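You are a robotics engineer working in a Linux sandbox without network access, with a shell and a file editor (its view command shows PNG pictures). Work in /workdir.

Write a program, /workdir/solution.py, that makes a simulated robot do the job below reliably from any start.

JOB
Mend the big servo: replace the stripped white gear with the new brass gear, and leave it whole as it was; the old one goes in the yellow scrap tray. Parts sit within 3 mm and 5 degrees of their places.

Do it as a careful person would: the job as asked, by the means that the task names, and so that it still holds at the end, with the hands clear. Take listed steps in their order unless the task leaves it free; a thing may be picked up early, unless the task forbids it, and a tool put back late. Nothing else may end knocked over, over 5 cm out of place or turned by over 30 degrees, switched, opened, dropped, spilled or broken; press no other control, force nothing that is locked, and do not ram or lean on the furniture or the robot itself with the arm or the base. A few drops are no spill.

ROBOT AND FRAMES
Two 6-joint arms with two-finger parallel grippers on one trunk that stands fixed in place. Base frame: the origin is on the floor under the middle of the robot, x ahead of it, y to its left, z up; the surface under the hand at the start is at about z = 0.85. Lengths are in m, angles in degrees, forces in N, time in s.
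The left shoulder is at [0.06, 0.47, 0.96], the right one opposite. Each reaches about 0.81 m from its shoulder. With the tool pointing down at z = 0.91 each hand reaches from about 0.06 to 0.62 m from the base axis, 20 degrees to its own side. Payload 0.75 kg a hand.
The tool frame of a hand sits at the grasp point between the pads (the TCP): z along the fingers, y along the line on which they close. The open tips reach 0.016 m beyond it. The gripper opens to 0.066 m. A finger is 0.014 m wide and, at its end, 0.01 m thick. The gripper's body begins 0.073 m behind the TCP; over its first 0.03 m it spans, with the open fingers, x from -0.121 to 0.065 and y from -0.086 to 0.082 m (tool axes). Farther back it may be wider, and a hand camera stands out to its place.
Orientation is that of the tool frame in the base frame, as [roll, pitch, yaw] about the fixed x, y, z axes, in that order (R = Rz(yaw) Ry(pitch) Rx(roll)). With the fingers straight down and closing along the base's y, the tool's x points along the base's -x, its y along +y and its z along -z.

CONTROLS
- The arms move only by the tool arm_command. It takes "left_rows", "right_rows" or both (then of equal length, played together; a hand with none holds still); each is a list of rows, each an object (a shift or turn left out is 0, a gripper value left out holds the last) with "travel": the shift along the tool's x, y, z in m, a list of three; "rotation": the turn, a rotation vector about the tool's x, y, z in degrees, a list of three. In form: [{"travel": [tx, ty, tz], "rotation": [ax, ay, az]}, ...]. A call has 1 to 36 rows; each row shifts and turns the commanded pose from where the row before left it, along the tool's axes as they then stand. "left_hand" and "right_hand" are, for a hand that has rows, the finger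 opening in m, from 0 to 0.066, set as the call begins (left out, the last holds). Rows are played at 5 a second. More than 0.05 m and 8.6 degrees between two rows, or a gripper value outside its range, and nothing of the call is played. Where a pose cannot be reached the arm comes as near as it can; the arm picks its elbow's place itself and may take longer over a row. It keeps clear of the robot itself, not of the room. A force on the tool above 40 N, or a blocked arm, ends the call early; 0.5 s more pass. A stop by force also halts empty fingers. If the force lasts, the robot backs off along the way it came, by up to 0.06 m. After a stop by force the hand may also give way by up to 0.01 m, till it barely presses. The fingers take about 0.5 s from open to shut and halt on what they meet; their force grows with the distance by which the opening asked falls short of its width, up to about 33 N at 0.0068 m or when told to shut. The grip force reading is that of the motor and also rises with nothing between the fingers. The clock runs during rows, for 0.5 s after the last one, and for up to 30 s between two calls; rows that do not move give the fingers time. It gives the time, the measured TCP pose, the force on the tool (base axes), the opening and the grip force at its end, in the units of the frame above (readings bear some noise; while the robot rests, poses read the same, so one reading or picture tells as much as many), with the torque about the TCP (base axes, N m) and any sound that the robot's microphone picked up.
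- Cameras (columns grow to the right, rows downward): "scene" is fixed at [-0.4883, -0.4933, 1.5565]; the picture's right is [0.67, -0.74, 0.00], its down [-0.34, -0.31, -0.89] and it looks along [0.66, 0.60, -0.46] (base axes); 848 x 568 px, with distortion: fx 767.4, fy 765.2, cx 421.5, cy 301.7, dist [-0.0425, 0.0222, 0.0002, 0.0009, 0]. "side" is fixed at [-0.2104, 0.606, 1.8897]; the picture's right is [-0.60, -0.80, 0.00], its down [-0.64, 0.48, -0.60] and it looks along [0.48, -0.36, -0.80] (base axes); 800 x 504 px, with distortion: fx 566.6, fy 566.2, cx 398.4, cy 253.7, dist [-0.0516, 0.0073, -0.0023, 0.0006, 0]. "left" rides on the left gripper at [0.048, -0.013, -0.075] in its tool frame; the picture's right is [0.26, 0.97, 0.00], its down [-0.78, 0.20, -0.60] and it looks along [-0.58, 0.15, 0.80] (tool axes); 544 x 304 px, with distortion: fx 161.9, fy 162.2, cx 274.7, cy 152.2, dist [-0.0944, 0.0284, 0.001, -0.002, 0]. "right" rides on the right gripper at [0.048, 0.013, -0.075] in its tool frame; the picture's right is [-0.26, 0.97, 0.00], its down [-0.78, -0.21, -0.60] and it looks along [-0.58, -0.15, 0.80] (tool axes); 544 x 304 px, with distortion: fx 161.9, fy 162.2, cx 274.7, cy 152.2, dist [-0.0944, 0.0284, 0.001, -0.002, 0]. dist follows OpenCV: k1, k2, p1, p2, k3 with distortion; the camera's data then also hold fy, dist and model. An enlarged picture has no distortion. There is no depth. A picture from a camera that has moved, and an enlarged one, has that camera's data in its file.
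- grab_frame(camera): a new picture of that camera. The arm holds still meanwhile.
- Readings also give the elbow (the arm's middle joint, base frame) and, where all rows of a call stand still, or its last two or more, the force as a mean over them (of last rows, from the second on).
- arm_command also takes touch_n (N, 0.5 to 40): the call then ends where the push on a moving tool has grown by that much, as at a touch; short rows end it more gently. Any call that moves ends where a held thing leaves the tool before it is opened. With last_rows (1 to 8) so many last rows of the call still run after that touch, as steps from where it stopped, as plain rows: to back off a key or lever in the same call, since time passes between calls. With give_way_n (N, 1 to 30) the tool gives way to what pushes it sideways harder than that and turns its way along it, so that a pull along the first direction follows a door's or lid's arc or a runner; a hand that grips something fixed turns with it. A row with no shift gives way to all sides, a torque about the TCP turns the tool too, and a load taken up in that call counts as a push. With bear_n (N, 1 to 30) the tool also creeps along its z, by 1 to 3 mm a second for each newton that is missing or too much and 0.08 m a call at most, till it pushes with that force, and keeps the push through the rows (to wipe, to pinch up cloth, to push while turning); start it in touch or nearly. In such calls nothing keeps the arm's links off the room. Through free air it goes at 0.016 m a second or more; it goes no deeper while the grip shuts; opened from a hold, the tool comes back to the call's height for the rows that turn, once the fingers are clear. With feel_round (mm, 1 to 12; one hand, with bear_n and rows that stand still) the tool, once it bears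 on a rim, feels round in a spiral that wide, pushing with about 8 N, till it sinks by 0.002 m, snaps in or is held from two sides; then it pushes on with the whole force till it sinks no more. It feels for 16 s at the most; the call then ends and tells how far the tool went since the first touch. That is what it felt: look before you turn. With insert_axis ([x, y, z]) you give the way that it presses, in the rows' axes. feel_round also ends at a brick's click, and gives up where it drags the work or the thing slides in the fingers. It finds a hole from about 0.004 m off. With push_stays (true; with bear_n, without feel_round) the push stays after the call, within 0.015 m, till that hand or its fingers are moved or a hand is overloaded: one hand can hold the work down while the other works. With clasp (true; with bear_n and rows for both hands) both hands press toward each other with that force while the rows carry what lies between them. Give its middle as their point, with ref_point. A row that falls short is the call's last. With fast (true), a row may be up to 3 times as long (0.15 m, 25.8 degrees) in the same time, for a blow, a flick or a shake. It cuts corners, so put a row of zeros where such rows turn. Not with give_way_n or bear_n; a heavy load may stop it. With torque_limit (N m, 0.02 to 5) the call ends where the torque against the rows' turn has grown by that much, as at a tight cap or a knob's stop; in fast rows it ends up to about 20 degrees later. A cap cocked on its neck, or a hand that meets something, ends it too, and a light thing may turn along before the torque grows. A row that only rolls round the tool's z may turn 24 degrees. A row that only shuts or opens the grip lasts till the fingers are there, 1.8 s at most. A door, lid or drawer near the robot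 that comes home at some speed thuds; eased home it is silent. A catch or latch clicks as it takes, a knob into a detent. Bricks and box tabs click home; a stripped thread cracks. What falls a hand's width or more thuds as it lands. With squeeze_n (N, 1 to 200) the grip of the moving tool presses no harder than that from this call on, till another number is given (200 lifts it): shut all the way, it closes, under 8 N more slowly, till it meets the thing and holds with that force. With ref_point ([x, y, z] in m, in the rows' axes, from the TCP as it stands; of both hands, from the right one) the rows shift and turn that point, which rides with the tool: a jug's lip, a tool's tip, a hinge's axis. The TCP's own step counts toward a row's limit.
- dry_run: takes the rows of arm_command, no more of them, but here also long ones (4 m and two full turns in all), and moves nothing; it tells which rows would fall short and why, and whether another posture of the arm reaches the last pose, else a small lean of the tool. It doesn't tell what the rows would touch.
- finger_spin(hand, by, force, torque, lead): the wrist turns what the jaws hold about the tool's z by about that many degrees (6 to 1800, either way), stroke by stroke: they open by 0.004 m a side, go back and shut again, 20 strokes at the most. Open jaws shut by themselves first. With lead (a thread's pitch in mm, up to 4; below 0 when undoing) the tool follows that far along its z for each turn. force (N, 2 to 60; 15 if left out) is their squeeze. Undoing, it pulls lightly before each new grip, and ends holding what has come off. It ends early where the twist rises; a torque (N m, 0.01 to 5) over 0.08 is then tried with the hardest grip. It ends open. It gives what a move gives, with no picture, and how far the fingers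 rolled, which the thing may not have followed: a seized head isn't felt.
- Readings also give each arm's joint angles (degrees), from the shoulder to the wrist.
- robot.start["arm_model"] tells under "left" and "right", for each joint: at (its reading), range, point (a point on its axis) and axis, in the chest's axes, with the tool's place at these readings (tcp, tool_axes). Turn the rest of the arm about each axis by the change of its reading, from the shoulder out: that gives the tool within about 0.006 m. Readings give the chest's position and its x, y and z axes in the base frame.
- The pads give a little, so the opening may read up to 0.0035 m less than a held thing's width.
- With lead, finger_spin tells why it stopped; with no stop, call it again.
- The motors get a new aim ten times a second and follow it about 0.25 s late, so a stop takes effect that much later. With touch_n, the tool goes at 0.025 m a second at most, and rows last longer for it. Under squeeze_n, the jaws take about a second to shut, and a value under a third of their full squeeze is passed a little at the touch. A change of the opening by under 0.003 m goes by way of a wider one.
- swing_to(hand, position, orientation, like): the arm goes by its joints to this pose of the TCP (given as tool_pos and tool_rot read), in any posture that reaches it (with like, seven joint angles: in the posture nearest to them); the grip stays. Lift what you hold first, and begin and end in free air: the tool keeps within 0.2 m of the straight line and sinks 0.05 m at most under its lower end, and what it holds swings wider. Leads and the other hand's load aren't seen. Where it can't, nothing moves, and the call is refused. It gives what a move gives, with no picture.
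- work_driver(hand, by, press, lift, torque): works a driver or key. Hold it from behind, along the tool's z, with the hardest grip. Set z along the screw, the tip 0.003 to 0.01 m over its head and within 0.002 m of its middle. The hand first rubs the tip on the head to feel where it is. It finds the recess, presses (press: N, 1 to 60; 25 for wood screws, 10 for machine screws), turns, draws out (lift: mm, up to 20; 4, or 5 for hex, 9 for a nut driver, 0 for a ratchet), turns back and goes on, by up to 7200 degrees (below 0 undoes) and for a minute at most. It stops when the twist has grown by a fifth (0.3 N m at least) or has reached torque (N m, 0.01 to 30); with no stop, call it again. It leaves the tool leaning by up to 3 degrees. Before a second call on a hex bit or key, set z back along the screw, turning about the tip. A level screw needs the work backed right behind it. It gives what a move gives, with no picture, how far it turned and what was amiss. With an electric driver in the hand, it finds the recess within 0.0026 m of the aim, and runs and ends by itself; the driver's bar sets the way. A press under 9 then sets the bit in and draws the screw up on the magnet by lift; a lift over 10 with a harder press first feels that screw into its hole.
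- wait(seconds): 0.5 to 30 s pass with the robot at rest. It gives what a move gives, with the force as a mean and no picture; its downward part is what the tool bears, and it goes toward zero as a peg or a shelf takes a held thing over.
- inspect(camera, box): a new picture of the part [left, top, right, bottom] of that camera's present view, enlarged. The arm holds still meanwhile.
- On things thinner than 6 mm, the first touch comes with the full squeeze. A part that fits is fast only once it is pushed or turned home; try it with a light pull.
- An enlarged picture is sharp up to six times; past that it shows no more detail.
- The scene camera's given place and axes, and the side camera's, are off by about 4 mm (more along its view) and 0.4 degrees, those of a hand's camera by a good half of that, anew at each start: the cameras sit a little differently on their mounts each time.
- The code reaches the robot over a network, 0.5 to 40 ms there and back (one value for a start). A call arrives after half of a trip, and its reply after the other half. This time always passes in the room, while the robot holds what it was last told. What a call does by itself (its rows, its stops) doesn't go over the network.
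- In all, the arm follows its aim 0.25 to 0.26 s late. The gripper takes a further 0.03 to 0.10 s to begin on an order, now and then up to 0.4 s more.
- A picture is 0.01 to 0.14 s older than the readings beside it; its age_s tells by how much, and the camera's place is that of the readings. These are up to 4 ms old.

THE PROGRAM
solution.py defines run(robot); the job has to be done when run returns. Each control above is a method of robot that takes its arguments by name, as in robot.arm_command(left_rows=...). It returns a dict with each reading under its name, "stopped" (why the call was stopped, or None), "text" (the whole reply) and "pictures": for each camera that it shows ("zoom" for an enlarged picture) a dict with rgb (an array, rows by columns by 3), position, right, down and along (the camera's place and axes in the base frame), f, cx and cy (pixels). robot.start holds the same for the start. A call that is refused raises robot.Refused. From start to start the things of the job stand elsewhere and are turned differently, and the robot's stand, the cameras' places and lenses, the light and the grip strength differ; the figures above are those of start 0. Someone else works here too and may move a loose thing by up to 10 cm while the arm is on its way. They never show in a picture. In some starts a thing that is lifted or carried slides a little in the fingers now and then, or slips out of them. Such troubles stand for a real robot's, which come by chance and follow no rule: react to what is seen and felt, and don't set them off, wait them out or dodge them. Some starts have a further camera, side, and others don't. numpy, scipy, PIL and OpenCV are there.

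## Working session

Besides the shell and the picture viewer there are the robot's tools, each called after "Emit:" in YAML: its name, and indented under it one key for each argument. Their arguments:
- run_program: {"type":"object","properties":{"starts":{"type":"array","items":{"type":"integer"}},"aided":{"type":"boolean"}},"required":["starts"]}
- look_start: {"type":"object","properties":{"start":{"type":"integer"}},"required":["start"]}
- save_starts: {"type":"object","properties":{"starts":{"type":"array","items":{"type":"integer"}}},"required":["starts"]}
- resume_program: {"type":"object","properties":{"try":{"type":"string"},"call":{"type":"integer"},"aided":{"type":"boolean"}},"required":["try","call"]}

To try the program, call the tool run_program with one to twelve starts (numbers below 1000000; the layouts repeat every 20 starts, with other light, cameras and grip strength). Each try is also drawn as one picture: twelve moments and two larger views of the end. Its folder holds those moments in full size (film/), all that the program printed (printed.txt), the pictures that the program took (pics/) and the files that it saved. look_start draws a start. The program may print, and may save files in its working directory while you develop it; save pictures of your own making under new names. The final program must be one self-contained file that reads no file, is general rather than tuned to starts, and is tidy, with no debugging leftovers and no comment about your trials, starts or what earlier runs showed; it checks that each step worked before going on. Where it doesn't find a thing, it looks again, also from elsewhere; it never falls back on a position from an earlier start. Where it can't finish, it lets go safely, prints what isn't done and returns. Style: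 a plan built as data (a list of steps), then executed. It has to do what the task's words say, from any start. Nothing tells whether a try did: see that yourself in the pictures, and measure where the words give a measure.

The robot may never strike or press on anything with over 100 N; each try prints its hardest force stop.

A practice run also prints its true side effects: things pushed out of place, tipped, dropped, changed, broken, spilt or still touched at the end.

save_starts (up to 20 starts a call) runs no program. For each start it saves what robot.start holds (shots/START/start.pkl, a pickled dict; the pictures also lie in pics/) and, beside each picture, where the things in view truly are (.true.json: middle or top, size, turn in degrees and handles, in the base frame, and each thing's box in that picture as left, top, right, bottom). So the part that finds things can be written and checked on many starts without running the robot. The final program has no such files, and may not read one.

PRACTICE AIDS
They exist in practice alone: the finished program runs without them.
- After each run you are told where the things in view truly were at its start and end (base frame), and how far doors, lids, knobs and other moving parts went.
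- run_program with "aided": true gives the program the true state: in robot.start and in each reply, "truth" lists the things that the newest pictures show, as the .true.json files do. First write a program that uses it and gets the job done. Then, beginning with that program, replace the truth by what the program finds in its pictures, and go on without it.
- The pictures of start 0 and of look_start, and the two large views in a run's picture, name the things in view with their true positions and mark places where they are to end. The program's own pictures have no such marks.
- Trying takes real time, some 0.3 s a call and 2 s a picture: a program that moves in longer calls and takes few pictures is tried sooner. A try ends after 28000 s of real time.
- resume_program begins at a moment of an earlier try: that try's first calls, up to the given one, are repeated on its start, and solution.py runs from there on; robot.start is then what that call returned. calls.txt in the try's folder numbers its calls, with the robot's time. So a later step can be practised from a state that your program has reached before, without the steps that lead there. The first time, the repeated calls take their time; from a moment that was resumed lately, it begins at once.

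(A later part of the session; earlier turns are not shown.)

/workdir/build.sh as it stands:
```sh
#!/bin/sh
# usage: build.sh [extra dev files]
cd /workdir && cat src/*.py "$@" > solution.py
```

```bash
cd /workdir && cat src/h_scene.py src/i_choice.py
```

```text
# ---------------------------------------------------------------- knowing what stands where

class Scene:
    """The servo, the loose things and the hand, as the cameras have shown them."""

    def __init__(self, robot):
        self.robot, self.hand = robot, Hand(robot)
        self.servo = self.bench = None
        self.parts = self.horn, self.cover, self.white, self.brass = servo_parts()
        self.tray = Thing('tray', TRAY, 'yellow', 180, 10)
        self.things = {thing.name: thing for thing in (*self.parts, self.tray)}
        self.horn.where = self.cover.where = self.white.where = 'servo'

    @property
    def held(self):
        return next((part for part in self.parts if part.where == 'hand'), None)

    def servo_shapes(self, but=None):
        """The servo as it now stands. Gears only hide things here, as their teeth may point anywhere."""
        seated = [part for part in self.parts if part.where == 'servo' and part is not but]
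        shapes = MOUNT + ([] if self.cover in seated else WORKS) + ([] if self.horn in seated else OUTPUT_SHAFT)
        for part in seated:
            if part.snaps:
                shapes += [shape.moved(part.seat) for shape in part.shapes if shape.name != 'hole']
            elif self.cover not in seated:
                shapes += [Shape(shape.name, shape.placed(part.seat)) for shape in part.shapes if shape.solid]
        return shapes

    def loose_shapes(self, but=None):
        loose = [thing for thing in self.things.values() if thing.where in ('bench', 'askew') and thing is not but]
        return [pair for thing in loose for pair in standing(thing.shapes, thing.pose)]

    def standing_shapes(self, but=None):
        return standing(self.servo_shapes(but), self.servo) + self.loose_shapes(but)

    def hand_shapes(self):
        part = self.held
        return self.hand.shapes() + (standing(part.shapes, self.hand.pose @ part.in_hand) if part else [])

    def offset(self, part):
        """Where the held part stands against its seat."""
        return (inverse(self.servo @ part.seat) @ self.hand.pose @ part.in_hand)[:3, 3]

    def note(self, thing, T):
        """Notes a loose thing's pose and what it lies on; on the bench, its height is that of the ground there."""
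        middle, in_tray = apply(T, thing.middle), False
        if self.tray.where == 'bench' and thing is not self.tray:
            in_tray = np.all(abs(apply(inverse(self.tray.pose), middle)) < millimetres(37, 47, 35))
        on_top = thing.lowest(T) > self.servo[2, 3] - 28 * MM and length((middle - self.servo[:3, 3])[:2]) < 60 * MM
        thing.where, thing.pose = 'tray' if in_tray else 'askew' if on_top else 'bench', T
        if thing.where == 'bench':
            thing.pose = shifted(T, UP * (self.bench.at(self.bench.ground, middle) - thing.lowest(T)))

    def see_servo(self, within, turn_sd):
        """Looks at the servo and corrects the hand's pose by it; False if it was not made out."""
        hand, shapes = self.hand, self.servo_shapes()
        end = np.sign(apply(inverse(self.servo), hand.eye[:3, 3])[1] + 10 * MM)
        corners = apply(self.servo, np.concatenate([box(36, 0, 56 * end, -44), box(19, -30 * end, 0, 0, 30)]))
        view = hand.look(np.concatenate([corners + within, corners - within]), 3)
        for wider in (1, 2.5):
            found = locate(view, shapes, self.servo, self.hand_shapes() + self.loose_shapes(), within * wider,
                           np.full(3, turn_sd * wider), 0.8 if turn_sd > 0.5 else 0.0)
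            near = apart(found.T, self.servo)[0] < within
            if found.good(0.65 if near else 0.78, 60 if turn_sd > 0.5 else 30):
                hand.correct(found.T, self.servo)
                return True
        return False

    def need_servo(self, within, turn_sd):
        if not self.see_servo(within, turn_sd):
            raise Trouble('the servo was not made out')

    def see(self, thing, T, within, turn_sd=(3, 3, 5)):
        """The thing's pose if it stands about at T, else None."""
        corners = apply(T, thing.corners)
        view = self.hand.look(np.concatenate([corners + within, corners - within]))
        others = (self.hand.shapes() if thing is self.held else self.hand_shapes()) + self.standing_shapes(thing)
        found = thing.locate(view, T, others, within, turn_sd)
        if thing is not self.held and found.good(0.7 * thing.support):
            found = thing.unflipped(view, found, others)
        return found.T if found.good(thing.support) else None

    def see_loose(self, thing, within):
        """Looks at a loose thing again. One that lies on the bench also tells the hand how high it is."""
        T = self.see(thing, thing.pose, within, (2.5, 2.5, 6))
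        if T is None:
            thing.where = 'lost'
            raise Trouble(f'the {thing.name} is not where it was last seen')
        self.note(thing, T)
        self.hand.correct(T, thing.pose)

    def see_held(self, part):
        """Notes how the part sits in the fingers; False if it was not made out."""
        if self.hand.arm.opening < EMPTY:
            raise Trouble(f'the {part.name} has left the fingers')
        for within, turn_sd in ((3 * MM, (3, 3, 5)), (8 * MM, (14, 14, 8))):
            T = self.see(part, self.hand.pose @ part.in_hand, within, turn_sd)
            if T is not None:
                part.in_hand = inverse(self.hand.pose) @ T
                return True
        return False

    def see_height(self, part):
        """Looks at the servo and at the part held just over it, and tells the part's height over its seat."""
        self.need_servo(2 * MM, 0.07)
        if not self.see_held(part):
            raise Trouble(f'the {part.name} was not made out in the fingers')
        return self.offset(part)[2]

    def see_in_tray(self, part):
        tray, wide = self.tray.pose, self.hand.look()
        inside = wide.mask([apply(tray, box(37, -47, 47, 25))]) & ~wide.mask(pieces_of(self.hand.shapes()), 1)
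        return bool(wide.patches(colour_mask(wide.rgb, part.colour) & inside, tray[2, 3] + 12 * MM, 10 * MM, 60 * MM))

    def spot_servo(self, camera, level):
        """The servo's pose from one camera, found by its red horn and blue case; None if it is not seen."""
        def guesses(view, horn):
            poses = [pose(horn, turn('z', yaw)) @ pose(-millimetres(*SHAFT, 40)) for yaw in range(0, 360, 10)]
            masks = [view.mask([apply(T, box(19, -38, 38, 24, -40))]) for T in poses]
            blue = np.array([view.tone('blue')[mask].mean() if mask.any() else -255 for mask in masks])
            peaks = np.flatnonzero((blue >= np.roll(blue, 1)) & (blue >= np.roll(blue, -1)))
            return [(blue[k], poses[k]) for k in sorted(peaks, key=lambda k: -blue[k])[:2]]

        wide, tilt_sd = camera.look(), 2 if camera is self.hand else 0.4
        horns = wide.patches(colour_mask(wide.rgb, 'red'), level - BENCH + 40 * MM, 14 * MM, 45 * MM)
        horns = [horn for horn in horns if horn[0] > 0.1 and length(horn - self.hand.arm.shoulder) < 0.7]
        for horn in sorted(horns, key=lambda horn: -guesses(wide, horn)[0][0])[:4]:
            near = camera.look(horn + lattice((-60, 60), (-60, 60), (0, -85)))
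            for _, T in guesses(near, horn):
                found = locate(near, self.servo_shapes(), T, self.hand.shapes(), 8 * MM, (tilt_sd, tilt_sd, 6), 0.7)
                if found.good(0.65, 60):
                    return pose(found.T[:3, 3], turn('z', yaw_of(found.T)))
        return None

    def recognise(self, thing):
        """Looks from where the hand is for patches of the thing's colour, on the bench and then on the servo."""
        bench, servo, wide = self.bench, self.servo, self.hand.look()
        others = self.hand_shapes() + self.standing_shapes(thing)
        last = (servo if thing.pose is None else thing.pose)[:3, 3]
        coloured = colour_mask(wide.rgb, thing.colour)
        high = [(shape, T) for shape, T in others if shape not in PLATES]
        searches = [(bench.level, coloured & ~wide.mask(pieces_of(high), 1))]
        if thing in self.parts and thing.pose is not None:
            top = servo[2, 3] + 24 * MM * (self.cover.where == 'servo')
            above = wide.mask([apply(shifted(servo, UP * (top - servo[2, 3])), box(24, -44, 44, 5, 35))])
            unlike = [(shape, T) for shape, T in others if shape.name in ('finger', 'output gear', 'pinion', 'tray')]
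            searches.append((top, coloured & above & ~wide.mask(pieces_of(unlike))))
        for level, mask in searches:
            points = wide.patches(mask, level + 10 * MM, 0.3 * thing.size, 2.5 * thing.size)
            points = [point for point in points
                      if length(point - last) < bench.SPAN and bench.at(bench.room, point) > -15 * MM]
            if any(self.identify(thing, point, level, others)
                   for point in sorted(points, key=lambda point: length(point - last))[:3]):
                return True
        return False

    def identify(self, thing, point, level, others):
        """Tries the thing's model, in each way that it can rest, on what lies at that point."""
        view = self.hand.look(point + lattice((-1, 1), (-1, 1), (-0.5, 0.5)) * thing.size / MM * 0.8)
        fits = [Fit(pose(point))]
        for rotations in thing.rests():
            tries = [locate(view, thing.shapes, thing.resting(R, point, level), others, 0.3 * thing.size,
                            (6, 6, 12), 0.0) for R in rotations]
            fits += [found for found in tries if abs(thing.lowest(found.T) - level) < 22 * MM]
            best = thing.locate(view, max(fits, key=Fit.score).T, others, 3 * MM, (5, 5, 5))
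            best = thing.unflipped(view, best, others)
            if best.good(thing.support + 0.15):
                break
        if best.good(thing.support):
            self.note(thing, best.T)
        return best.good(thing.support)


# ---------------------------------------------------------------- choosing the hand's poses

OVER_SERVO = 48 * MM
OVER_BENCH = 35 * MM
HOVER = 45 * MM
SPARE = 16 * MM


def easiest(options, costs, limit=np.inf):
    best = int(np.argmin(costs))
    if costs[best] > limit:
        raise Trouble('there is no room for the hand')
    return options[best]


def lifted(poses, height):
    return np.array([shifted(T, UP * height) for T in poses])


class Planner(Scene):
    """Weighs poses and ways of the hand by the arm's reach and the room that there is."""

    def cost(self, grips, opening, known, margin=8 * MM):
        grips = np.array(grips)
        return self.hand.stretch(grips) + self.bench.crowding(grips, hand_skin(opening), known, margin)

    def rolling(self, grips):
        return abs(self.hand.arm.roll(grips) - self.hand.arm.roll(self.hand.pose))

    def cost_on_servo(self, part, grips):
        """What these grips, given in the part's frame, would cost at its seat and on the way down to it."""
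        seated = self.servo @ part.seat @ np.array(grips)
        return (self.cost(seated, part.width + SPARE, standing(MOUNT, self.servo), 3 * MM)
                + self.hand.stretch(lifted(seated, part.way[0][2])))

    def grip_will_do(self, part):
        """Whether the part can be fitted as it now sits in the fingers."""
        grip = inverse(part.in_hand)
        best, now = self.cost_on_servo(part, [part.grip(), grip])
        distance, angle = apart(grip, part.grip())
        return (now < best + 100 and abs(lean_of(grip) - part.lean) < 25 and distance < 8 * MM and angle < 60
                and abs(self.hand.arm.opening - part.width) < 3 * MM)

    def easiest_goal(self, goals, costs, opening, limit):
        """The number of the easiest of these poses, with the way there counted in."""
        rolls, totals = np.round(self.hand.arm.roll(goals) / 45), np.full(len(goals), np.inf)
        for k in sorted((np.argmin(np.where(rolls == roll, costs, np.inf)) for roll in set(rolls)), key=costs.item):
            if costs[k] < min(totals.min(), limit):
                totals[k] = costs[k] + min(self.routes(goals[k], opening)[1]) / 10
        return easiest(range(len(goals)), totals, limit)

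    def choose_grip(self, part):
        """A grip, in the part's frame, that suits both where it lies and where it is to go."""
        usable, grips = part.grips_at(part.pose)
        headings, leans, shifts, _ = part.options[usable].T
        spins = part.period * np.round(headings / part.period)
        unspun = np.array([pose(rotation=turn('z', -spin)) for spin in spins]) @ grips
        grips = part.pose @ grips
        costs = (self.cost(grips, part.width + SPARE, self.standing_shapes(part)) + (grips[:, 2, 1] / 0.04) ** 2
                 + self.hand.stretch(lifted(grips, HOVER)) + self.rolling(grips) / 40 + 100 * (shifts != 0))
        if part is self.white:
            costs += abs(lean_of(grips) - part.lean) / 2
        else:
            unfit = (self.cost_on_servo(part, unspun) + abs(leans) / 2 + abs(headings - spins) / 2
                     + 30 * (part is self.horn) * (spins != 0) + 100 * (abs(leans) > 20))
            costs += np.minimum(unfit, 150) + 400 * (part.turns[usable] - part.turns[usable].min())
        best = self.easiest_goal(lifted(grips, HOVER), costs, part.width + SPARE, 1000)
        part.pose = part.pose @ pose(rotation=turn('z', spins[best]))
        return unspun[best]

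    def spots(self, part, grip):
        """Bare places beside the servo where the part, so gripped, can be stood and gripped again; their costs."""
        bench, known, opening = self.bench, self.standing_shapes(), part.width + SPARE
        neighbours = [thing.pose for thing in self.things.values() if thing.where == 'bench']
        if part is self.horn and self.cover.where == 'servo':
            neighbours.append(easiest(*self.spots(self.cover, self.cover.grip())))
            known += standing(self.cover.shapes, neighbours[-1])
        rest = part.resting(grip_rotation(0, landing(grip, 10)[1]) @ grip[:3, :3].T, np.zeros(3), BENCH)
        spots = np.array([self.servo @ pose(millimetres(x, y, 0), R) @ rest
                          for heading in range(0, 360, 30) for R in [turn('z', heading)]
                          for x, y in product(range(-85, 90, 10), range(-130, 110, 10))])
        rim = part.corners[::max(len(part.corners) // 40, 1)]
        bare = bench.at(bench.bare, carried(spots, rim)).min(1)
        fair = (bare > 4 * MM) & (self.hand.stretch(spots @ grip) < 50)
        if not fair.any():
            raise Trouble('there is no bare place on the bench')
        spots, bare = spots[fair], bare[fair]
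        grips, places = spots @ grip, spots[:, :3, :3] @ part.middle + spots[:, :3, 3]
        costs = (self.cost(grips, opening, known) + self.hand.stretch(lifted(grips, HOVER)) + self.rolling(grips) / 8
                 + np.min([self.cost(spots @ then, opening, known) for then in part.next_grips(rest)], 0) / 2
                 + np.linalg.norm(places - self.servo[:3, 3], axis=1) / 0.02 + lack(bare, 20 * MM, 4 * MM)
                 + lack(places[:, 0] - bench.front, 50 * MM, 8 * MM) + lack(bench.at(bench.room, places), 0.13, 0.01))
        for T in neighbours:
            costs += lack(np.linalg.norm(places - T[:3, 3], axis=1), 90 * MM, 5 * MM)
        return spots, costs + lack(gaps(carried(spots, rim), known), 15 * MM, 1.2 * MM)

    def choose_spot(self, part):
        spots, costs = self.spots(part, inverse(part.in_hand))
        goals = lifted(spots, OVER_BENCH) @ inverse(part.in_hand)
        return spots[self.easiest_goal(goals, costs, self.hand.arm.opening, 1000)]

    def choose_drop(self, part):
        """A pose of the hand in which the held part is just over the tray's floor."""
        tray, inward = self.tray.pose, self.hand.arm.bearing(self.tray.pose) + 180
        points = apply(part.in_hand, part.corners[::7])
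        options = list(product((0, -10, 10), (0, -15, 15), (7, 12, 17), (0, -25, 25), range(20, 70, 10)))
        grips = []
        for x, y, height, heading, lean in options:
            R = grip_rotation(inward + heading, lean)
            middle = apply(tray, millimetres(x, y, 0)) - R @ points.mean(0)
            grips.append(pose([*middle[:2], tray[2, 3] + TRAY_FLOOR + height * MM - (points @ R[2]).min()], R))
        grips, known = np.array(grips), self.standing_shapes(self.tray) + standing(TRAY_WALLS, tray)
        costs = self.cost(grips, part.width + 10 * MM, known) + self.bench.crowding(grips, points, known, 10 * MM)
        costs += self.hand.stretch(lifted(grips, HOVER))
        costs += [np.hypot(x, y) / 4 + height + abs(heading) / 10 + lean / 4 for x, y, height, heading, lean in options]
        return easiest(grips, costs, 600)

    def choose_lookout(self, point):
        """A pose from which the hand's camera sees the bench round that point over the fingertips."""
        options = list(product(range(105, 256, 15), (10, 20, 30, 40), (0.31, 0.27)))
        eye = apply(inverse(self.hand.pose), self.hand.eye[:3, 3])
        grips = [pose([*point[:2], self.bench.level] - R @ (eye + distance * turn('y', -18)[:, 2]), R)
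                 for heading, lean, distance in options for R in [grip_rotation(heading, lean)]]
        costs = self.cost(grips, WIDE_OPEN, self.standing_shapes(), 40 * MM)
        costs += [abs(heading - 180) / 15 + lean / 5 + (0.31 - distance) / 0.01 for heading, lean, distance in options]
        return easiest(grips, costs)

    def routes(self, goal, opening):
        """Some ways to a pose, and their costs: direct or raised, turning on the way, at an end or drawn in."""
        hand, part, points = self.hand, self.held, hand_skin(opening)
        if part:
            points = np.concatenate([points, apply(part.in_hand, part.corners[::max(len(part.corners) // 30, 1)])])

        def raised(G):
            lacking = self.servo[2, 3] + OVER_SERVO - apply(G, points)[:, 2].min()
            return [G, shifted(G, UP * lacking)] if lacking > MM else [G]

        routes, costs, known, inward = [], [], self.standing_shapes(), np.array([-0.07, 0, 0.02])
        for start, end in product(raised(hand.pose), raised(goal)):
            here, there = start[:3, 3], end[:3, 3]
            for place in (None, here, there, here + inward, there + inward, here + 2 * inward):
                middle = [] if place is None else [pose(place, start[:3, :3]), pose(place, end[:3, :3])]
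                stops = [hand.pose, start, *middle, end, goal]
                legs = [hand.arm.course(A, B) for A, B in zip(stops, stops[1:]) if not np.allclose(A, B)]
                route = np.array([G for leg in legs for G in leg] or [goal])
                over_edge = lack(route[:, 0, 3] - self.bench.front, 30 * MM, 5 * MM) if part else 0
                routes.append(route)
                costs.append(np.sum(hand.stretch(route) + self.bench.crowding(route, points, known, 14 * MM)
                                    + over_edge + 1))
        return routes, costs
```

```bash
cd /workdir && cat src/j_job.py devtools.py summ.py
```

```text
# ---------------------------------------------------------------- the job

LOOKOUTS = [(0, 110), (70, 0), (0, -30)]
NUDGES = [(0, 0), (0, 0), (0.9, 0), (-0.9, 0), (0, 0.9), (0, -0.9)]
ATTEMPTS = 20


class Job(Planner):
    """The moves of the job."""

    def travel(self, goal, opening=None):
        """Takes the hand to a pose in free air."""
        hand = self.hand
        route = easiest(*self.routes(goal, max(opening or 0, hand.arm.opening)))
        hand.follow(route, **({} if opening is None else {'left_hand': opening}))
        distance, angle = apart(goal, hand.pose)
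        if distance > 30 * MM or angle > 10:
            raise Trouble('the hand did not get where it should')

    def rise(self, by, step=0.02):
        self.hand.move(shifted(self.hand.pose, UP * by), step)

    def look_over(self, point):
        self.travel(self.choose_lookout(point), None if self.held else WIDE_OPEN)
        self.see_servo(10 * MM, 2.0)

    def find(self, thing):
        """Finds a loose thing: from here, from over its last place, and then from all round."""
        if self.recognise(thing):
            return
        last = (self.servo if thing.pose is None else thing.pose)[:3, 3]
        for point in [last, *(last + 0.1 * toward(way) for way in (0, 90, 180, 270)),
                      *(self.servo[:3, 3] + 0.13 * toward(way) for way in range(0, 360, 60))]:
            self.look_over(point)
            if self.recognise(thing):
                return
        raise Trouble(f'the {thing.name} was not found')

    def hover_over(self, part):
        """Brings the open hand over a part, and returns the grip for it."""
        if part.where == 'servo':
            part.pose = self.servo @ part.seat
            self.travel(shifted(part.pose @ part.grip(), UP * HOVER), part.width + SPARE)
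            self.need_servo(10 * MM, 2.0)
            return part.grip()
        for looks in range(4):
            try:
                grip = self.choose_grip(part)
            except Trouble:
                part.where = 'lost'
                self.look_over(part.pose[:3, 3])
                raise
            goal = shifted(part.pose @ grip, UP * HOVER)
            if looks and apart(goal, self.hand.pose)[1] < 15:
                return grip
            self.travel(goal, part.width + SPARE)
            self.see_servo(8 * MM, 2.0)
            self.see_loose(part, 10 * MM)
        raise Trouble(f'no grip was found for the {part.name}')

    def take(self, part):
        """Grips a part where it sits or lies, and lifts it clear."""
        hand, grip = self.hand, self.hover_over(part)
        hand.reach(shifted(part.pose @ grip, UP * 15 * MM), 1.5 * MM)
        for within, closely in ((4 * MM, 0.7 * MM), (2 * MM, 1.0 * MM)):
            if part.where == 'servo':
                self.need_servo(within, 0.3)
            else:
                before = part.pose
                self.see_loose(part, within)
                if apart(before, part.pose)[1] > 45:
                    raise Trouble(f'the {part.name} lies the other way round')
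            hand.reach(part.pose @ grip, closely, 6)
        hand.open_to(0, 4)
        if abs(hand.arm.opening - np.ptp(part.corners @ grip[:3, 1]) + 2 * MM) > 4 * MM:
            hand.open_to(part.width + SPARE)
            raise Trouble(f'the fingers missed the {part.name}')
        part.where, part.in_hand = 'hand', inverse(hand.pose) @ part.pose
        self.see_held(part)
        self.lift(part)
        self.see_held(part)

    def lift(self, part):
        """Draws the held part clear: along its way in small steps if it is over its seat, else straight up."""
        hand, G, offset = self.hand, self.hand.pose, self.offset(part)
        if length(offset[:2]) < 10 * MM and offset[2] < part.way[0][2] - 5 * MM:
            for by in np.arange(3 * MM, part.way[-1][2] + 2 * MM - offset[2], 3 * MM):
                hand.move(shifted(G, UP * by), learn=0.4)
            for point in part.way[-2::-1]:
                if point[2] > self.offset(part)[2]:
                    hand.move(shifted(G, self.servo[:3, :3] @ (point - offset)), step=0.01)
        else:
            lowest = part.lowest(G @ part.in_hand)
            floor = self.servo[2, 3] + 20 * MM if length(offset[:2]) < 45 * MM else self.bench.level
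            if lowest < floor + OVER_BENCH - 5 * MM:
                self.rise(floor + OVER_BENCH - lowest, 0.01)

    def let_go(self, part, where, spare=SPARE):
        """Eases the push, opens the fingers and draws them up."""
        hand = self.hand
        part.where, part.pose = where, hand.pose @ part.in_hand
        hand.follow([hand.pose], learn=0)
        hand.open_to(part.width + spare)
        self.rise(15 * MM, 5 * MM)
        self.rise(25 * MM)

    def set_down(self, part):
        """Stands the held part on the bench."""
        spot = self.choose_spot(part)
        self.travel(shifted(spot, UP * OVER_BENCH) @ inverse(part.in_hand))
        self.see_servo(6 * MM, 2.0)
        self.see_held(part)
        G = spot @ inverse(part.in_hand)
        self.hand.reach(shifted(G, UP * 10 * MM), 1.5 * MM)
        self.hand.move(shifted(G, -UP * 3 * MM), step=4 * MM, learn=0)
        self.let_go(part, 'bench')
        self.see_loose(part, 6 * MM)

    def scrap(self, part):
        """Lays the held part in the tray."""
        hand, tray = self.hand, self.tray
        if tray.where == 'lost':
            self.find(tray)
        self.travel(shifted(self.choose_drop(part), UP * (HOVER + 15 * MM)))
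        self.see_held(part)
        self.see_loose(tray, 15 * MM)
        G = self.choose_drop(part)
        hand.reach(shifted(G, UP * 25 * MM), 3 * MM)
        hand.move(shifted(G, UP * 8 * MM), step=6 * MM)
        hand.move(G, step=4 * MM)
        self.let_go(part, 'lost', 10 * MM)
        if not self.see_in_tray(part):
            raise Trouble(f'the {part.name} was not seen in the tray')
        part.where = 'tray'

    def over_seat(self, part, point):
        """The hand's pose when the held part stands upright at that point over its seat."""
        return self.servo @ shifted(part.seat, point) @ inverse(part.in_hand)

    def put_on(self, part):
        """Lowers the held part onto its seat by sight, and presses it home."""
        if self.grip_will_do(part):
            self.travel(self.over_seat(part, part.way[0]))
            self.need_servo(8 * MM, 2.0)
        if not (self.see_held(part) and self.grip_will_do(part)):
            print(f'The {part.name} cannot be fitted as it is held; setting it down for a new grip.')
            self.set_down(part)
            return
        for point in part.way[1:-1]:
            self.hand.reach(self.over_seat(part, point), 1.0 * MM)
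            self.see_height(part)
        if not any(self.engage(part, millimetres(*nudge, 0)) for nudge in NUDGES):
            raise Trouble(f'the {part.name} did not go onto its pin')
        self.press_home(part)
        self.let_go(part, 'askew')
        self.see_servo(3 * MM, 0.3)
        self.see_loose(part, 3 * MM)
        distance, angle = apart(part.pose, self.servo @ part.seat)
        if distance > 2.5 * MM or tilt_of(part.pose) > 4 or (part.snaps and angle > 5):
            raise Trouble(f'the {part.name} does not sit right')
        part.where = 'servo'

    def engage(self, part, nudge):
        """Lowers the held part over the tip of its pin or shaft; False if it comes to stand on the tip."""
        hand, top = self.hand, part.way[-1] + nudge
        hand.reach(self.over_seat(part, top), 0.4 * MM, 8)
        self.see_height(part)
        hand.reach(self.over_seat(part, top), 0.5 * MM, 8)
        height, stuck, sag = self.offset(part)[2], 0, hand.arm.sag.copy()
        while height > part.entry - 4 * MM and stuck < 3:
            hand.move(self.over_seat(part, nudge + UP * (height - 2 * MM)), learn=0.5)
            before, height = height, self.see_height(part)
            stuck = stuck + 1 if height > before - 0.4 * MM else 0
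        if stuck:
            hand.arm.sag = sag
        return not stuck

    def press_home(self, part):
        """Pushes the engaged part straight down till it snaps in or is seen to lie on its seat."""
        hand, G, height = self.hand, self.hand.pose, self.offset(part)[2]
        hand.arm.heard.clear()
        for depth in np.arange(3 * MM, height + 15 * MM, 2.5 * MM):
            hand.move(shifted(G, -UP * depth), learn=0)
            if any('snap' in sound for sound in hand.arm.heard):
                return
            if depth > height + (11 if part.snaps else 1) * MM and self.see_height(part) < 1.0 * MM:
                return
        raise Trouble(f'the {part.name} did not go down onto its seat')

    def get_clear(self):
        """Draws the hand up from whatever it was at, and notes a part that has left the fingers."""
        hand, part = self.hand, self.held
        if part and hand.arm.opening < EMPTY:
            part.where, part.pose = 'lost', hand.pose @ part.in_hand
        if self.held:
            self.lift(part)
            return
        near = length(hand.pose[:2, 3] - self.servo[:2, 3]) < 60 * MM
        lacking = (self.servo[2, 3] if near else self.bench.level) + HOVER - hand.pose[2, 3]
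        if lacking > 5 * MM:
            self.rise(lacking, 0.01)

    def give_up(self):
        """Puts down what the hand holds, and takes the hand away."""
        if self.servo is None:
            return
        for move in (self.get_clear, lambda: self.held and self.set_down(self.held), self.withdraw):
            try:
                move()
            except Trouble as trouble:
                print(f'Also, {trouble}.')

    # ---- the steps of the plan

    def find_servo(self):
        """Takes the arms out of the cameras' way, and looks for the servo with each camera."""
        hand, other = self.hand, Arm(self.robot, 'right')
        other.follow(other.course(other.tool, pose(other.shoulder + [0.24, 0, 0.2], other.tool[:3, :3])))
        self.rise(max(1.14 - hand.pose[2, 3], 0))
        cameras = [Camera(self.robot, name) for name in ('side', 'scene') if name in self.robot.start['pictures']]
        for x, y in [hand.pose[:2, 3], (0.2, 0.25), (0.2, 0.1), (0.3, 0.1), (0.2, -0.05)]:
            hand.move(pose([x, y, 1.14], hand.pose[:3, :3]))
            for camera in cameras + [hand]:
                self.servo = self.spot_servo(camera, 0.85)
                if self.servo is not None:
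                    self.bench = Bench(self.servo)
                    return
        raise Trouble('the servo was not found')

    def survey(self):
        """Measures the fingers, maps the bench, and finds the tray and the new gear."""
        hand, finger_views, bench_views = self.hand, [], []
        for x, y in LOOKOUTS:
            self.look_over(self.servo[:3, 3] + millimetres(x, y, 0))
            bench_views.append(hand.look())
            finger_views.append(hand.look_at_fingers())
        hand.calibrate(finger_views)
        for view in bench_views:
            self.bench.note(view, hand.shapes(view.place) + self.standing_shapes())
        self.find(self.tray)
        self.find(self.brass)

    def shift(self, name, destination):
        """Takes a part to the bench, the tray or its seat on the servo."""
        part = self.things[name]
        deliver = {'bench': self.set_down, 'tray': self.scrap, 'servo': self.put_on}[destination]
        for _ in range(ATTEMPTS):
            try:
                self.get_clear()
                if part.where == 'lost':
                    self.find(part)
                if part.where not in (destination, 'hand'):
                    self.take(part)
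                if part.where == 'hand':
                    deliver(part)
            except Trouble as trouble:
                print(f'Trying again: {trouble}.')
            if part.where == destination:
                return
        raise Trouble(f'the {name} could not be brought to the {destination}')

    def withdraw(self):
        self.travel(self.choose_lookout(self.servo[:3, 3]))


PLAN = [
    ('find the servo', Job.find_servo, ()),
    ('look over the bench', Job.survey, ()),
    ('take the horn off', Job.shift, ('horn', 'bench')),
    ('take the cover off', Job.shift, ('cover', 'bench')),
    ('put the white gear in the scrap tray', Job.shift, ('white gear', 'tray')),
    ('fit the brass gear', Job.shift, ('brass gear', 'servo')),
    ('put the cover back', Job.shift, ('cover', 'servo')),
    ('put the horn back', Job.shift, ('horn', 'servo')),
    ('take the hand away', Job.withdraw, ()),
]


def run(robot):
    job = Job(robot)
    for number, (_, step, arguments) in enumerate(PLAN):
        try:
            step(job, *arguments)
        except (Trouble, robot.Refused) as trouble:
            print(f'Stopped: {trouble}. Not done: {"; ".join(text for text, _, _ in PLAN[number:])}.')
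            job.give_up()
            return
    print('The servo is mended.')


import pickle as _pickle, functools as _ft, traceback as _tb
np.set_printoptions(precision=1,suppress=True,linewidth=200,sign=' ',floatmode='fixed')
_n=[0]; _log=open("log.txt","a"); _J=[None]; _depth=[0]
def desc(T): return f"{T[:3,3]*1000} {np.degrees(to_rotvec(T[:3,:3]))}"
def say(*a): print(' '*_depth[0],*a,file=_log,flush=True)
def rel(T): return inverse(_J[0].servo)@T if _J[0].servo is not None else T
def hdesc(G):
    G=rel(G); h=np.degrees(np.arctan2(G[0,1],-G[1,1])); return f"{G[:3,3]*1000} h{h:.0f} l{np.degrees(np.arctan2(G[2,0],-G[2,2])):.0f}"
_locate=locate; _views=[None,0]
def locate(view,shapes,T,others,within,turn_sd=(5,5,5),enough=0.9):
    found=_locate(view,shapes,T,others,within,np.array(turn_sd),enough); _n[0]+=1
    pack=lambda s:(s.name,s.pieces,s.tone,s.weight); tag=shapes[0].name if shapes[0].name!='wheel' else shapes[0].tone
    if tag=='block': tag='servo'
    rgb=None if _views[0] is view else cv2.imencode('.png',view.rgb.astype(np.uint8))[1]; _views[0]=view
    with open('fits.pkl','ab') as f:
        _pickle.dump(dict(n=_n[0],tag=tag,png=rgb,f=view.f,centre=view.centre,place=view.place,shapes=[pack(s) for s in shapes],prior=T,others=[(pack(s),U) for s,U in others],T=found.T,support=found.support,count=found.count,holes=found.holes,within=within,turn_sd=turn_sd),f)
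    say(f'#{_n[0]} {tag} {found.support:.2f} n{found.count} h{found.holes} d',desc(inverse(T)@found.T),'' if tag=='servo' else 'at '+desc(rel(found.T)))
    return found
_easiest=easiest
def easiest(options,costs,limit=np.inf):
    say(f'easiest {np.min(costs):.0f} #{np.argmin(costs)}/{len(costs)}'); return _easiest(options,costs,limit)
def _wrap(name):
    f=getattr(Job,name)
    @_ft.wraps(f)
    def g(self,*a,**k):
        _J[0]=self; arm=self.hand.arm
        say(f'> {name}',*[getattr(x,'name',hdesc(x) if getattr(x,'shape',0)==(4,4) else x) for x in a],f"t={arm.reply['t']:.0f}"); _depth[0]+=1
        try: r=f(self,*a,**k)
        except Trouble as e: say('TROUBLE',e); raise
        finally: _depth[0]-=1
        if getattr(r,'shape',0)==(4,4): say('=',hdesc(r) if name=='choose_drop' else desc(r if name=='choose_grip' else rel(r)))
        return r
    setattr(Job,name,g)
for _m in 'spot_servo recognise find choose_grip choose_spot choose_drop travel look_over take lift let_go set_down scrap put_on engage press_home give_up turn_over find_servo survey shift withdraw'.split():
    if hasattr(Job,_m): _wrap(_m)
PLAN=[(t,getattr(Job,s.__name__),a) for t,s,a in PLAN]
_held=Job.see_held
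def _sh(self,part):
    try: return _held(self,part)
    finally: say('@held',part.name,f'w{self.hand.arm.opening*1000:.1f}','grip',desc(inverse(part.grip())@inverse(part.in_hand)),'off',desc(inverse(self.servo@part.seat)@self.hand.pose@part.in_hand),'F',self.hand.arm.reply['left_wrist_force'])
Job.see_held=_sh
_push=Arm.push
def _st(self,sag):
    r=_push(self,sag)
    if r>10: say(f'push {r:.1f}')
    return r
Arm.push=_st
_follow=Arm.follow
def _fo(self,poses,learn=0.6,**k):
    z0=self.tool[2,3]
    _follow(self,poses,learn,**k)
    if self.side=='left': say('~ miss',(self.tool[:3,3]-poses[-1][:3,3])*1000,f'dz{(poses[-1][2,3]-z0)*1000:.0f} sag',np.degrees(self.sag),'w',self.ways,'F',self.reply['left_wrist_force'])
Arm.follow=_fo
_note=Arm.note
def _nt(self,reply):
    for line in reply['text'].split('\n'):
        if line.startswith('heard'): say('HEARD',line)
    if reply.get('stopped'): say('STOPPED',reply['stopped'])
    return _note(self,reply)
Arm.note=_nt
_seen={}
def _truth(reply):
    for t in reply.get('truth') or []:
        if 'centre' not in t: continue
        c=np.array(t['centre']); key=(c,t.get('tilt',0))
        if t['name']=='black gear cover' and 'origin' not in _seen: _seen['origin']=c-[0,0,.012]
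        held=_J[0] and _J[0].held and _J[0].held.name in t['name']
        old=_seen.get(t['name'])
        if not held and 'origin' in _seen and (old is None or length(old[0]-c)>.0015 or abs(old[1]-key[1])>4):
            _seen[t['name']]=key; say('TRUE',t['name'],(c-_seen['origin'])*1000,'yaw',t.get('yaw'),'tilt',t.get('tilt'))
class _Robot:
    def __init__(s,r): s.r=r; _truth(r.start)
    def __getattr__(s,k): return getattr(s.r,k)
    def inspect(s,**k):
        reply=s.r.inspect(**k); _truth(reply); return reply
_run=run
def run(robot):
    try: _run(_Robot(robot))
    except Exception: say(_tb.format_exc()); print(_tb.format_exc()[-600:])
    if _J[0] is not None and _J[0].bench is not None: _pickle.dump(dict(bench=_J[0].bench.__dict__,servo=_J[0].servo),open('bench.pkl','wb'))
import sys,glob,re
for d in sorted(glob.glob(f'/workdir/runs/{sys.argv[1]}_*'),key=lambda d:int(d.split('start')[1])):
    try: L=open(d+'/log.txt').read().split('\n')
    except OSError: continue
    rc=[int(L[i+1].split()[1]) for i,l in enumerate(L) if '> travel' in l and 'easiest' in L[i+1]]
    t=re.findall(r't=(\d+)','\n'.join(L))[-1]
    P=[l for l in open(d+'/printed.txt').read().split('\n') if l.strip()]
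    push=max([float(l.split()[1]) for l in L if l.strip().startswith('push')]+[0])
    print(d.split('start')[1],f't{t} route{max(rc)} push{push:.0f}',' | '.join(p.replace('Trying again: ','')[:60] for p in P)[:260])
```

```bash
cd /workdir && ./build.sh devtools.py && python3 -c "import ast;ast.parse(open('solution.py').read())" && cp -r src src_028
```

```text
(no output)
```

Emit:
run_program:
  starts: [103,115,133,109,117,102]
  aided: true

```text
start 103: the program ran to its end; ended at 392 s after 282 calls; force stops 0; side effects: none; picture: runs/028_start103/film.png
truly, at the start (base frame, m): new brass gear middle [0.372, -0.057, 0.858], turned -18.0 degrees; black gear cover middle [0.405, 0.08, 0.912], turned -90.0 degrees; red servo horn middle [0.405, 0.061, 0.934], turned -90.0 degrees; scrap tray top [0.395, -0.15, 0.854], turned -90.0 degrees; yellow scrap tray middle [0.395, -0.15, 0.862], turned -90.0 degrees; aa battery middle [0.47, -0.34, 0.857], turned -77.0 degrees; big servo leaflet middle [0.422, 0.445, 0.983], turned -88.0 degrees
truly, at the end (base frame, m): new brass gear middle [0.405, 0.081, 0.908], turned -42.0 degrees; black gear cover middle [0.405, 0.08, 0.912], turned -90.0 degrees; red servo horn middle [0.405, 0.061, 0.934], turned -90.0 degrees; stripped white gear middle [0.406, -0.144, 0.863], turned -80.0 degrees; scrap tray top [0.395, -0.15, 0.854], turned -90.0 degrees; yellow scrap tray middle [0.395, -0.15, 0.862], turned -90.0 degrees; aa battery middle [0.47, -0.34, 0.857], turned -77.0 degrees; wire cutters middle [0.653, 0.052, 0.855], turned -21.0 degrees; big servo leaflet middle [0.422, 0.445, 0.983], turned -88.0 degrees; wire cutters handle middle [0.652, 0.084, 0.856], turned to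 -0.0 degrees (shut 0.0, open 22.0); camera tripod middle [0.805, 0.062, 1.115], turned -39.0 degrees
truly, parts that move: wire cutters handle turns from 0 (shut) to 22 (open) degrees: -0 at the start, -0 to -0 on the way, -0 at the end
Trying again: the horn is not where it was last seen.
The servo is mended.

start 115: the program ran to its end; ended at 415 s after 291 calls; force stops 0; side effects: none; picture: runs/028_start115/film.png
truly, at the start (base frame, m): new brass gear middle [0.354, 0.085, 0.858], turned 18.0 degrees; black gear cover middle [0.405, 0.08, 0.912], turned -90.0 degrees; red servo horn middle [0.405, 0.061, 0.934], turned -90.0 degrees; scrap tray top [0.395, -0.15, 0.854], turned -90.0 degrees; yellow scrap tray middle [0.395, -0.15, 0.862], turned -90.0 degrees; big servo leaflet middle [0.424, 0.442, 0.983], turned -94.0 degrees; aa battery middle [0.47, -0.34, 0.857], turned -77.0 degrees; wire cutters middle [0.653, 0.052, 0.855], turned -21.0 degrees; wire cutters handle middle [0.652, 0.084, 0.856], turned to -0.0 degrees (shut 0.0, open 22.0)
truly, at the end (base frame, m): new brass gear middle [0.405, 0.081, 0.908], turned -65.0 degrees; black gear cover middle [0.405, 0.08, 0.912], turned -90.0 degrees; red servo horn middle [0.405, 0.061, 0.934], turned -90.0 degrees; stripped white gear middle [0.398, -0.138, 0.862], turned -61.0 degrees; scrap tray top [0.395, -0.15, 0.854], turned -90.0 degrees; yellow scrap tray middle [0.395, -0.15, 0.862], turned -90.0 degrees; aa battery middle [0.47, -0.34, 0.857], turned -77.0 degrees; wire cutters middle [0.653, 0.052, 0.855], turned -21.0 degrees; big servo leaflet middle [0.424, 0.442, 0.983], turned -94.0 degrees; wire cutters handle middle [0.652, 0.084, 0.856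], turned to -0.0 degrees (shut 0.0, open 22.0); camera tripod middle [0.805, 0.062, 1.115], turned -39.0 degrees
truly, parts that move: wire cutters handle turns from 0 (shut) to 22 (open) degrees: -0 at the start, -0 to -0 on the way, -0 at the end
The servo is mended.

start 133: the program ran to its end; ended at 470 s after 392 calls; force stops 0; side effects: none; picture: runs/028_start133/film.png
truly, at the start (base frame, m): new brass gear middle [0.431, -0.05, 0.858], turned 19.0 degrees; black gear cover middle [0.455, 0.08, 0.912], turned -90.0 degrees; red servo horn middle [0.455, 0.061, 0.934], turned -90.0 degrees; scrap tray top [0.445, -0.15, 0.854], turned -90.0 degrees; yellow scrap tray middle [0.445, -0.15, 0.862], turned -90.0 degrees; big servo leaflet middle [0.47, 0.472, 0.983], turned -90.0 degrees; aa battery middle [0.52, -0.34, 0.857], turned -77.0 degrees
truly, at the end (base frame, m): new brass gear middle [0.455, 0.081, 0.908], turned -18.0 degrees; black gear cover middle [0.455, 0.08, 0.912], turned -90.0 degrees; red servo horn middle [0.455, 0.061, 0.934], turned -90.0 degrees; stripped white gear middle [0.447, -0.139, 0.863], turned -71.0 degrees; scrap tray top [0.445, -0.15, 0.854], turned -90.0 degrees; yellow scrap tray middle [0.445, -0.15, 0.862], turned -90.0 degrees; wire cutters middle [0.703, 0.052, 0.855], turned -21.0 degrees; wire cutters handle middle [0.702, 0.084, 0.856], turned to -0.0 degrees (shut 0.0, open 22.0); aa battery middle [0.52, -0.34, 0.857], turned -77.0 degrees; big servo leaflet middle [0.47, 0.472, 0.983], turned -90.0 degrees
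truly, parts that move: wire cutters handle turns from 0 (shut) to 22 (open) degrees: -0 at the start, -0 to -0 on the way, -0 at the end
Trying again: the brass gear does not sit right.
The servo is mended.

start 109: the program ran to its end; ended at 346 s after 283 calls; force stops 0; side effects: none; picture: runs/028_start109/film.png
truly, at the start (base frame, m): new brass gear middle [0.419, -0.038, 0.858], turned 143.0 degrees; black gear cover middle [0.455, 0.08, 0.912], turned -90.0 degrees; red servo horn middle [0.455, 0.061, 0.934], turned -90.0 degrees; scrap tray top [0.445, -0.15, 0.854], turned -90.0 degrees; yellow scrap tray middle [0.445, -0.15, 0.862], turned -90.0 degrees; big servo leaflet middle [0.474, 0.449, 0.983], turned -94.0 degrees; aa battery middle [0.52, -0.34, 0.857], turned -77.0 degrees
truly, at the end (base frame, m): new brass gear middle [0.455, 0.081, 0.908], turned 90.0 degrees; black gear cover middle [0.455, 0.08, 0.912], turned -90.0 degrees; red servo horn middle [0.455, 0.061, 0.934], turned -90.0 degrees; stripped white gear middle [0.455, -0.15, 0.863], turned 18.0 degrees; scrap tray top [0.445, -0.15, 0.854], turned -90.0 degrees; yellow scrap tray middle [0.445, -0.15, 0.862], turned -90.0 degrees; wire cutters middle [0.703, 0.052, 0.855], turned -21.0 degrees; wire cutters handle middle [0.702, 0.084, 0.856], turned to -0.0 degrees (shut 0.0, open 22.0); big servo leaflet middle [0.474, 0.449, 0.983], turned -94.0 degrees; aa battery middle [0.52, -0.34, 0.857], turned -77.0 degrees; camera tripod middle [0.855, 0.062, 1.115], turned -39.0 degrees
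truly, parts that move: wire cutters handle turns from 0 (shut) to 22 (open) degrees: -0 at the start, -0 to -0 on the way, -0 at the end
The servo is mended.

start 117: the program ran to its end; ended at 357 s after 291 calls; force stops 0; side effects: none; picture: runs/028_start117/film.png
truly, at the start (base frame, m): new brass gear middle [0.348, -0.01, 0.858], turned -56.0 degrees; black gear cover middle [0.405, 0.08, 0.912], turned -90.0 degrees; red servo horn middle [0.405, 0.061, 0.934], turned -90.0 degrees; scrap tray top [0.395, -0.15, 0.854], turned -90.0 degrees; yellow scrap tray middle [0.395, -0.15, 0.862], turned -90.0 degrees; aa battery middle [0.47, -0.34, 0.857], turned -77.0 degrees; big servo leaflet middle [0.449, 0.47, 0.983], turned -90.0 degrees
truly, at the end (base frame, m): new brass gear middle [0.405, 0.081, 0.908], turned -90.0 degrees; black gear cover middle [0.405, 0.08, 0.912], turned -90.0 degrees; red servo horn middle [0.405, 0.061, 0.934], turned -90.0 degrees; stripped white gear middle [0.395, -0.137, 0.862], turned -61.0 degrees; scrap tray top [0.395, -0.15, 0.854], turned -90.0 degrees; yellow scrap tray middle [0.395, -0.15, 0.862], turned -90.0 degrees; aa battery middle [0.47, -0.34, 0.857], turned -77.0 degrees; wire cutters middle [0.653, 0.052, 0.855], turned -21.0 degrees; wire cutters handle middle [0.652, 0.084, 0.856], turned to -0.0 degrees (shut 0.0, open 22.0); big servo leaflet middle [0.449, 0.47, 0.983], turned -90.0 degrees; camera tripod middle [0.805, 0.062, 1.115], turned -39.0 degrees
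truly, parts that move: wire cutters handle turns from 0 (shut) to 22 (open) degrees: -0 at the start, -0 to -0 on the way, -0 at the end
The servo is mended.

start 102: the program ran to its end; ended at 379 s after 278 calls; force stops 0; side effects: none; picture: runs/028_start102/film.png
truly, at the start (base frame, m): new brass gear middle [0.296, 0.191, 0.86], turned 31.0 degrees; black gear cover middle [0.355, 0.08, 0.912], turned -90.0 degrees; red servo horn middle [0.355, 0.061, 0.934], turned -90.0 degrees; scrap tray top [0.352, -0.035, 0.854], turned 97.0 degrees; yellow scrap tray middle [0.352, -0.035, 0.862], turned 97.0 degrees; big servo leaflet middle [0.379, 0.462, 0.983], turned -89.0 degrees; aa battery middle [0.42, -0.34, 0.857], turned -77.0 degrees; wire cutters handle middle [0.602, 0.084, 0.856], turned to -0.0 degrees (shut 0.0, open 22.0); wire cutters middle [0.603, 0.052, 0.855], turned -21.0 degrees; camera tripod middle [0.755, 0.062, 1.115], turned -39.0 degrees
truly, at the end (base frame, m): new brass gear middle [0.355, 0.081, 0.908], turned 115.0 degrees; black gear cover middle [0.355, 0.08, 0.912], turned -90.0 degrees; red servo horn middle [0.355, 0.061, 0.934], turned -89.0 degrees; stripped white gear middle [0.355, -0.034, 0.862], turned -60.0 degrees; scrap tray top [0.352, -0.035, 0.854], turned 97.0 degrees; yellow scrap tray middle [0.352, -0.035, 0.862], turned 97.0 degrees; aa battery middle [0.42, -0.34, 0.857], turned -77.0 degrees; wire cutters middle [0.603, 0.052, 0.855], turned -21.0 degrees; wire cutters handle middle [0.602, 0.084, 0.856], turned to -0.0 degrees (shut 0.0, open 22.0); big servo leaflet middle [0.379, 0.462, 0.983], turned -89.0 degrees
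truly, parts that move: wire cutters handle turns from 0 (shut) to 22 (open) degrees: -0 at the start, -0 to -0 on the way, -0 at the end
The servo is mended.
```

```bash
cd /workdir; python3 summ.py 028; cat sec.sh tr.sh; ./tr.sh runs/028_start133 45 60 1 | cut -c1-200
```

```text
102 t374 route36 push0 The servo is mended.
103 t387 route42 push0 the horn is not where it was last seen. | The servo is mended.
109 t339 route221 push0 The servo is mended.
115 t410 route225 push0 The servo is mended.
117 t352 route37 push0 The servo is mended.
133 t464 route180 push10 the brass gear does not sit right. | The servo is mended.
#!/bin/sh
# usage: sec.sh RUNDIR PATTERN NLINES [nth] [exclude-regex]
n=$(grep -n "$2" runs/$1/log.txt | sed -n "${4:-1}p" | cut -d: -f1)
echo "== $1"; tail -n +$n runs/$1/log.txt | grep -Ev "${5:-^$}" | head -$3 | sed 's/^ *//; s/  */ /g; s/\[ /[/g; s/@held//' | cut -c1-140
#!/bin/sh
# usage: tr.sh RUNDIR [before] [after] [nth]
n=$(grep -n TROUBLE runs/$1/log.txt | awk -F: '{if($1>p+1)print $1; p=$1}' | sed -n "${4:-1}p"); b=${2:-10}; a=${3:-0}
s=$((n-b)); [ $s -lt 1 ] && s=1
echo "== $1"; sed -n "${s},$((n+a))p" runs/$1/log.txt | sed 's/^ *//; s/  */ /g; s/\[ /[/g' | cut -c1-150
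== runs/028_start133grep: runs/runs/028_start133/log.txt: No such file or directory
sed: can't read runs/runs/028_start133/log.txt: No such file or directory
```

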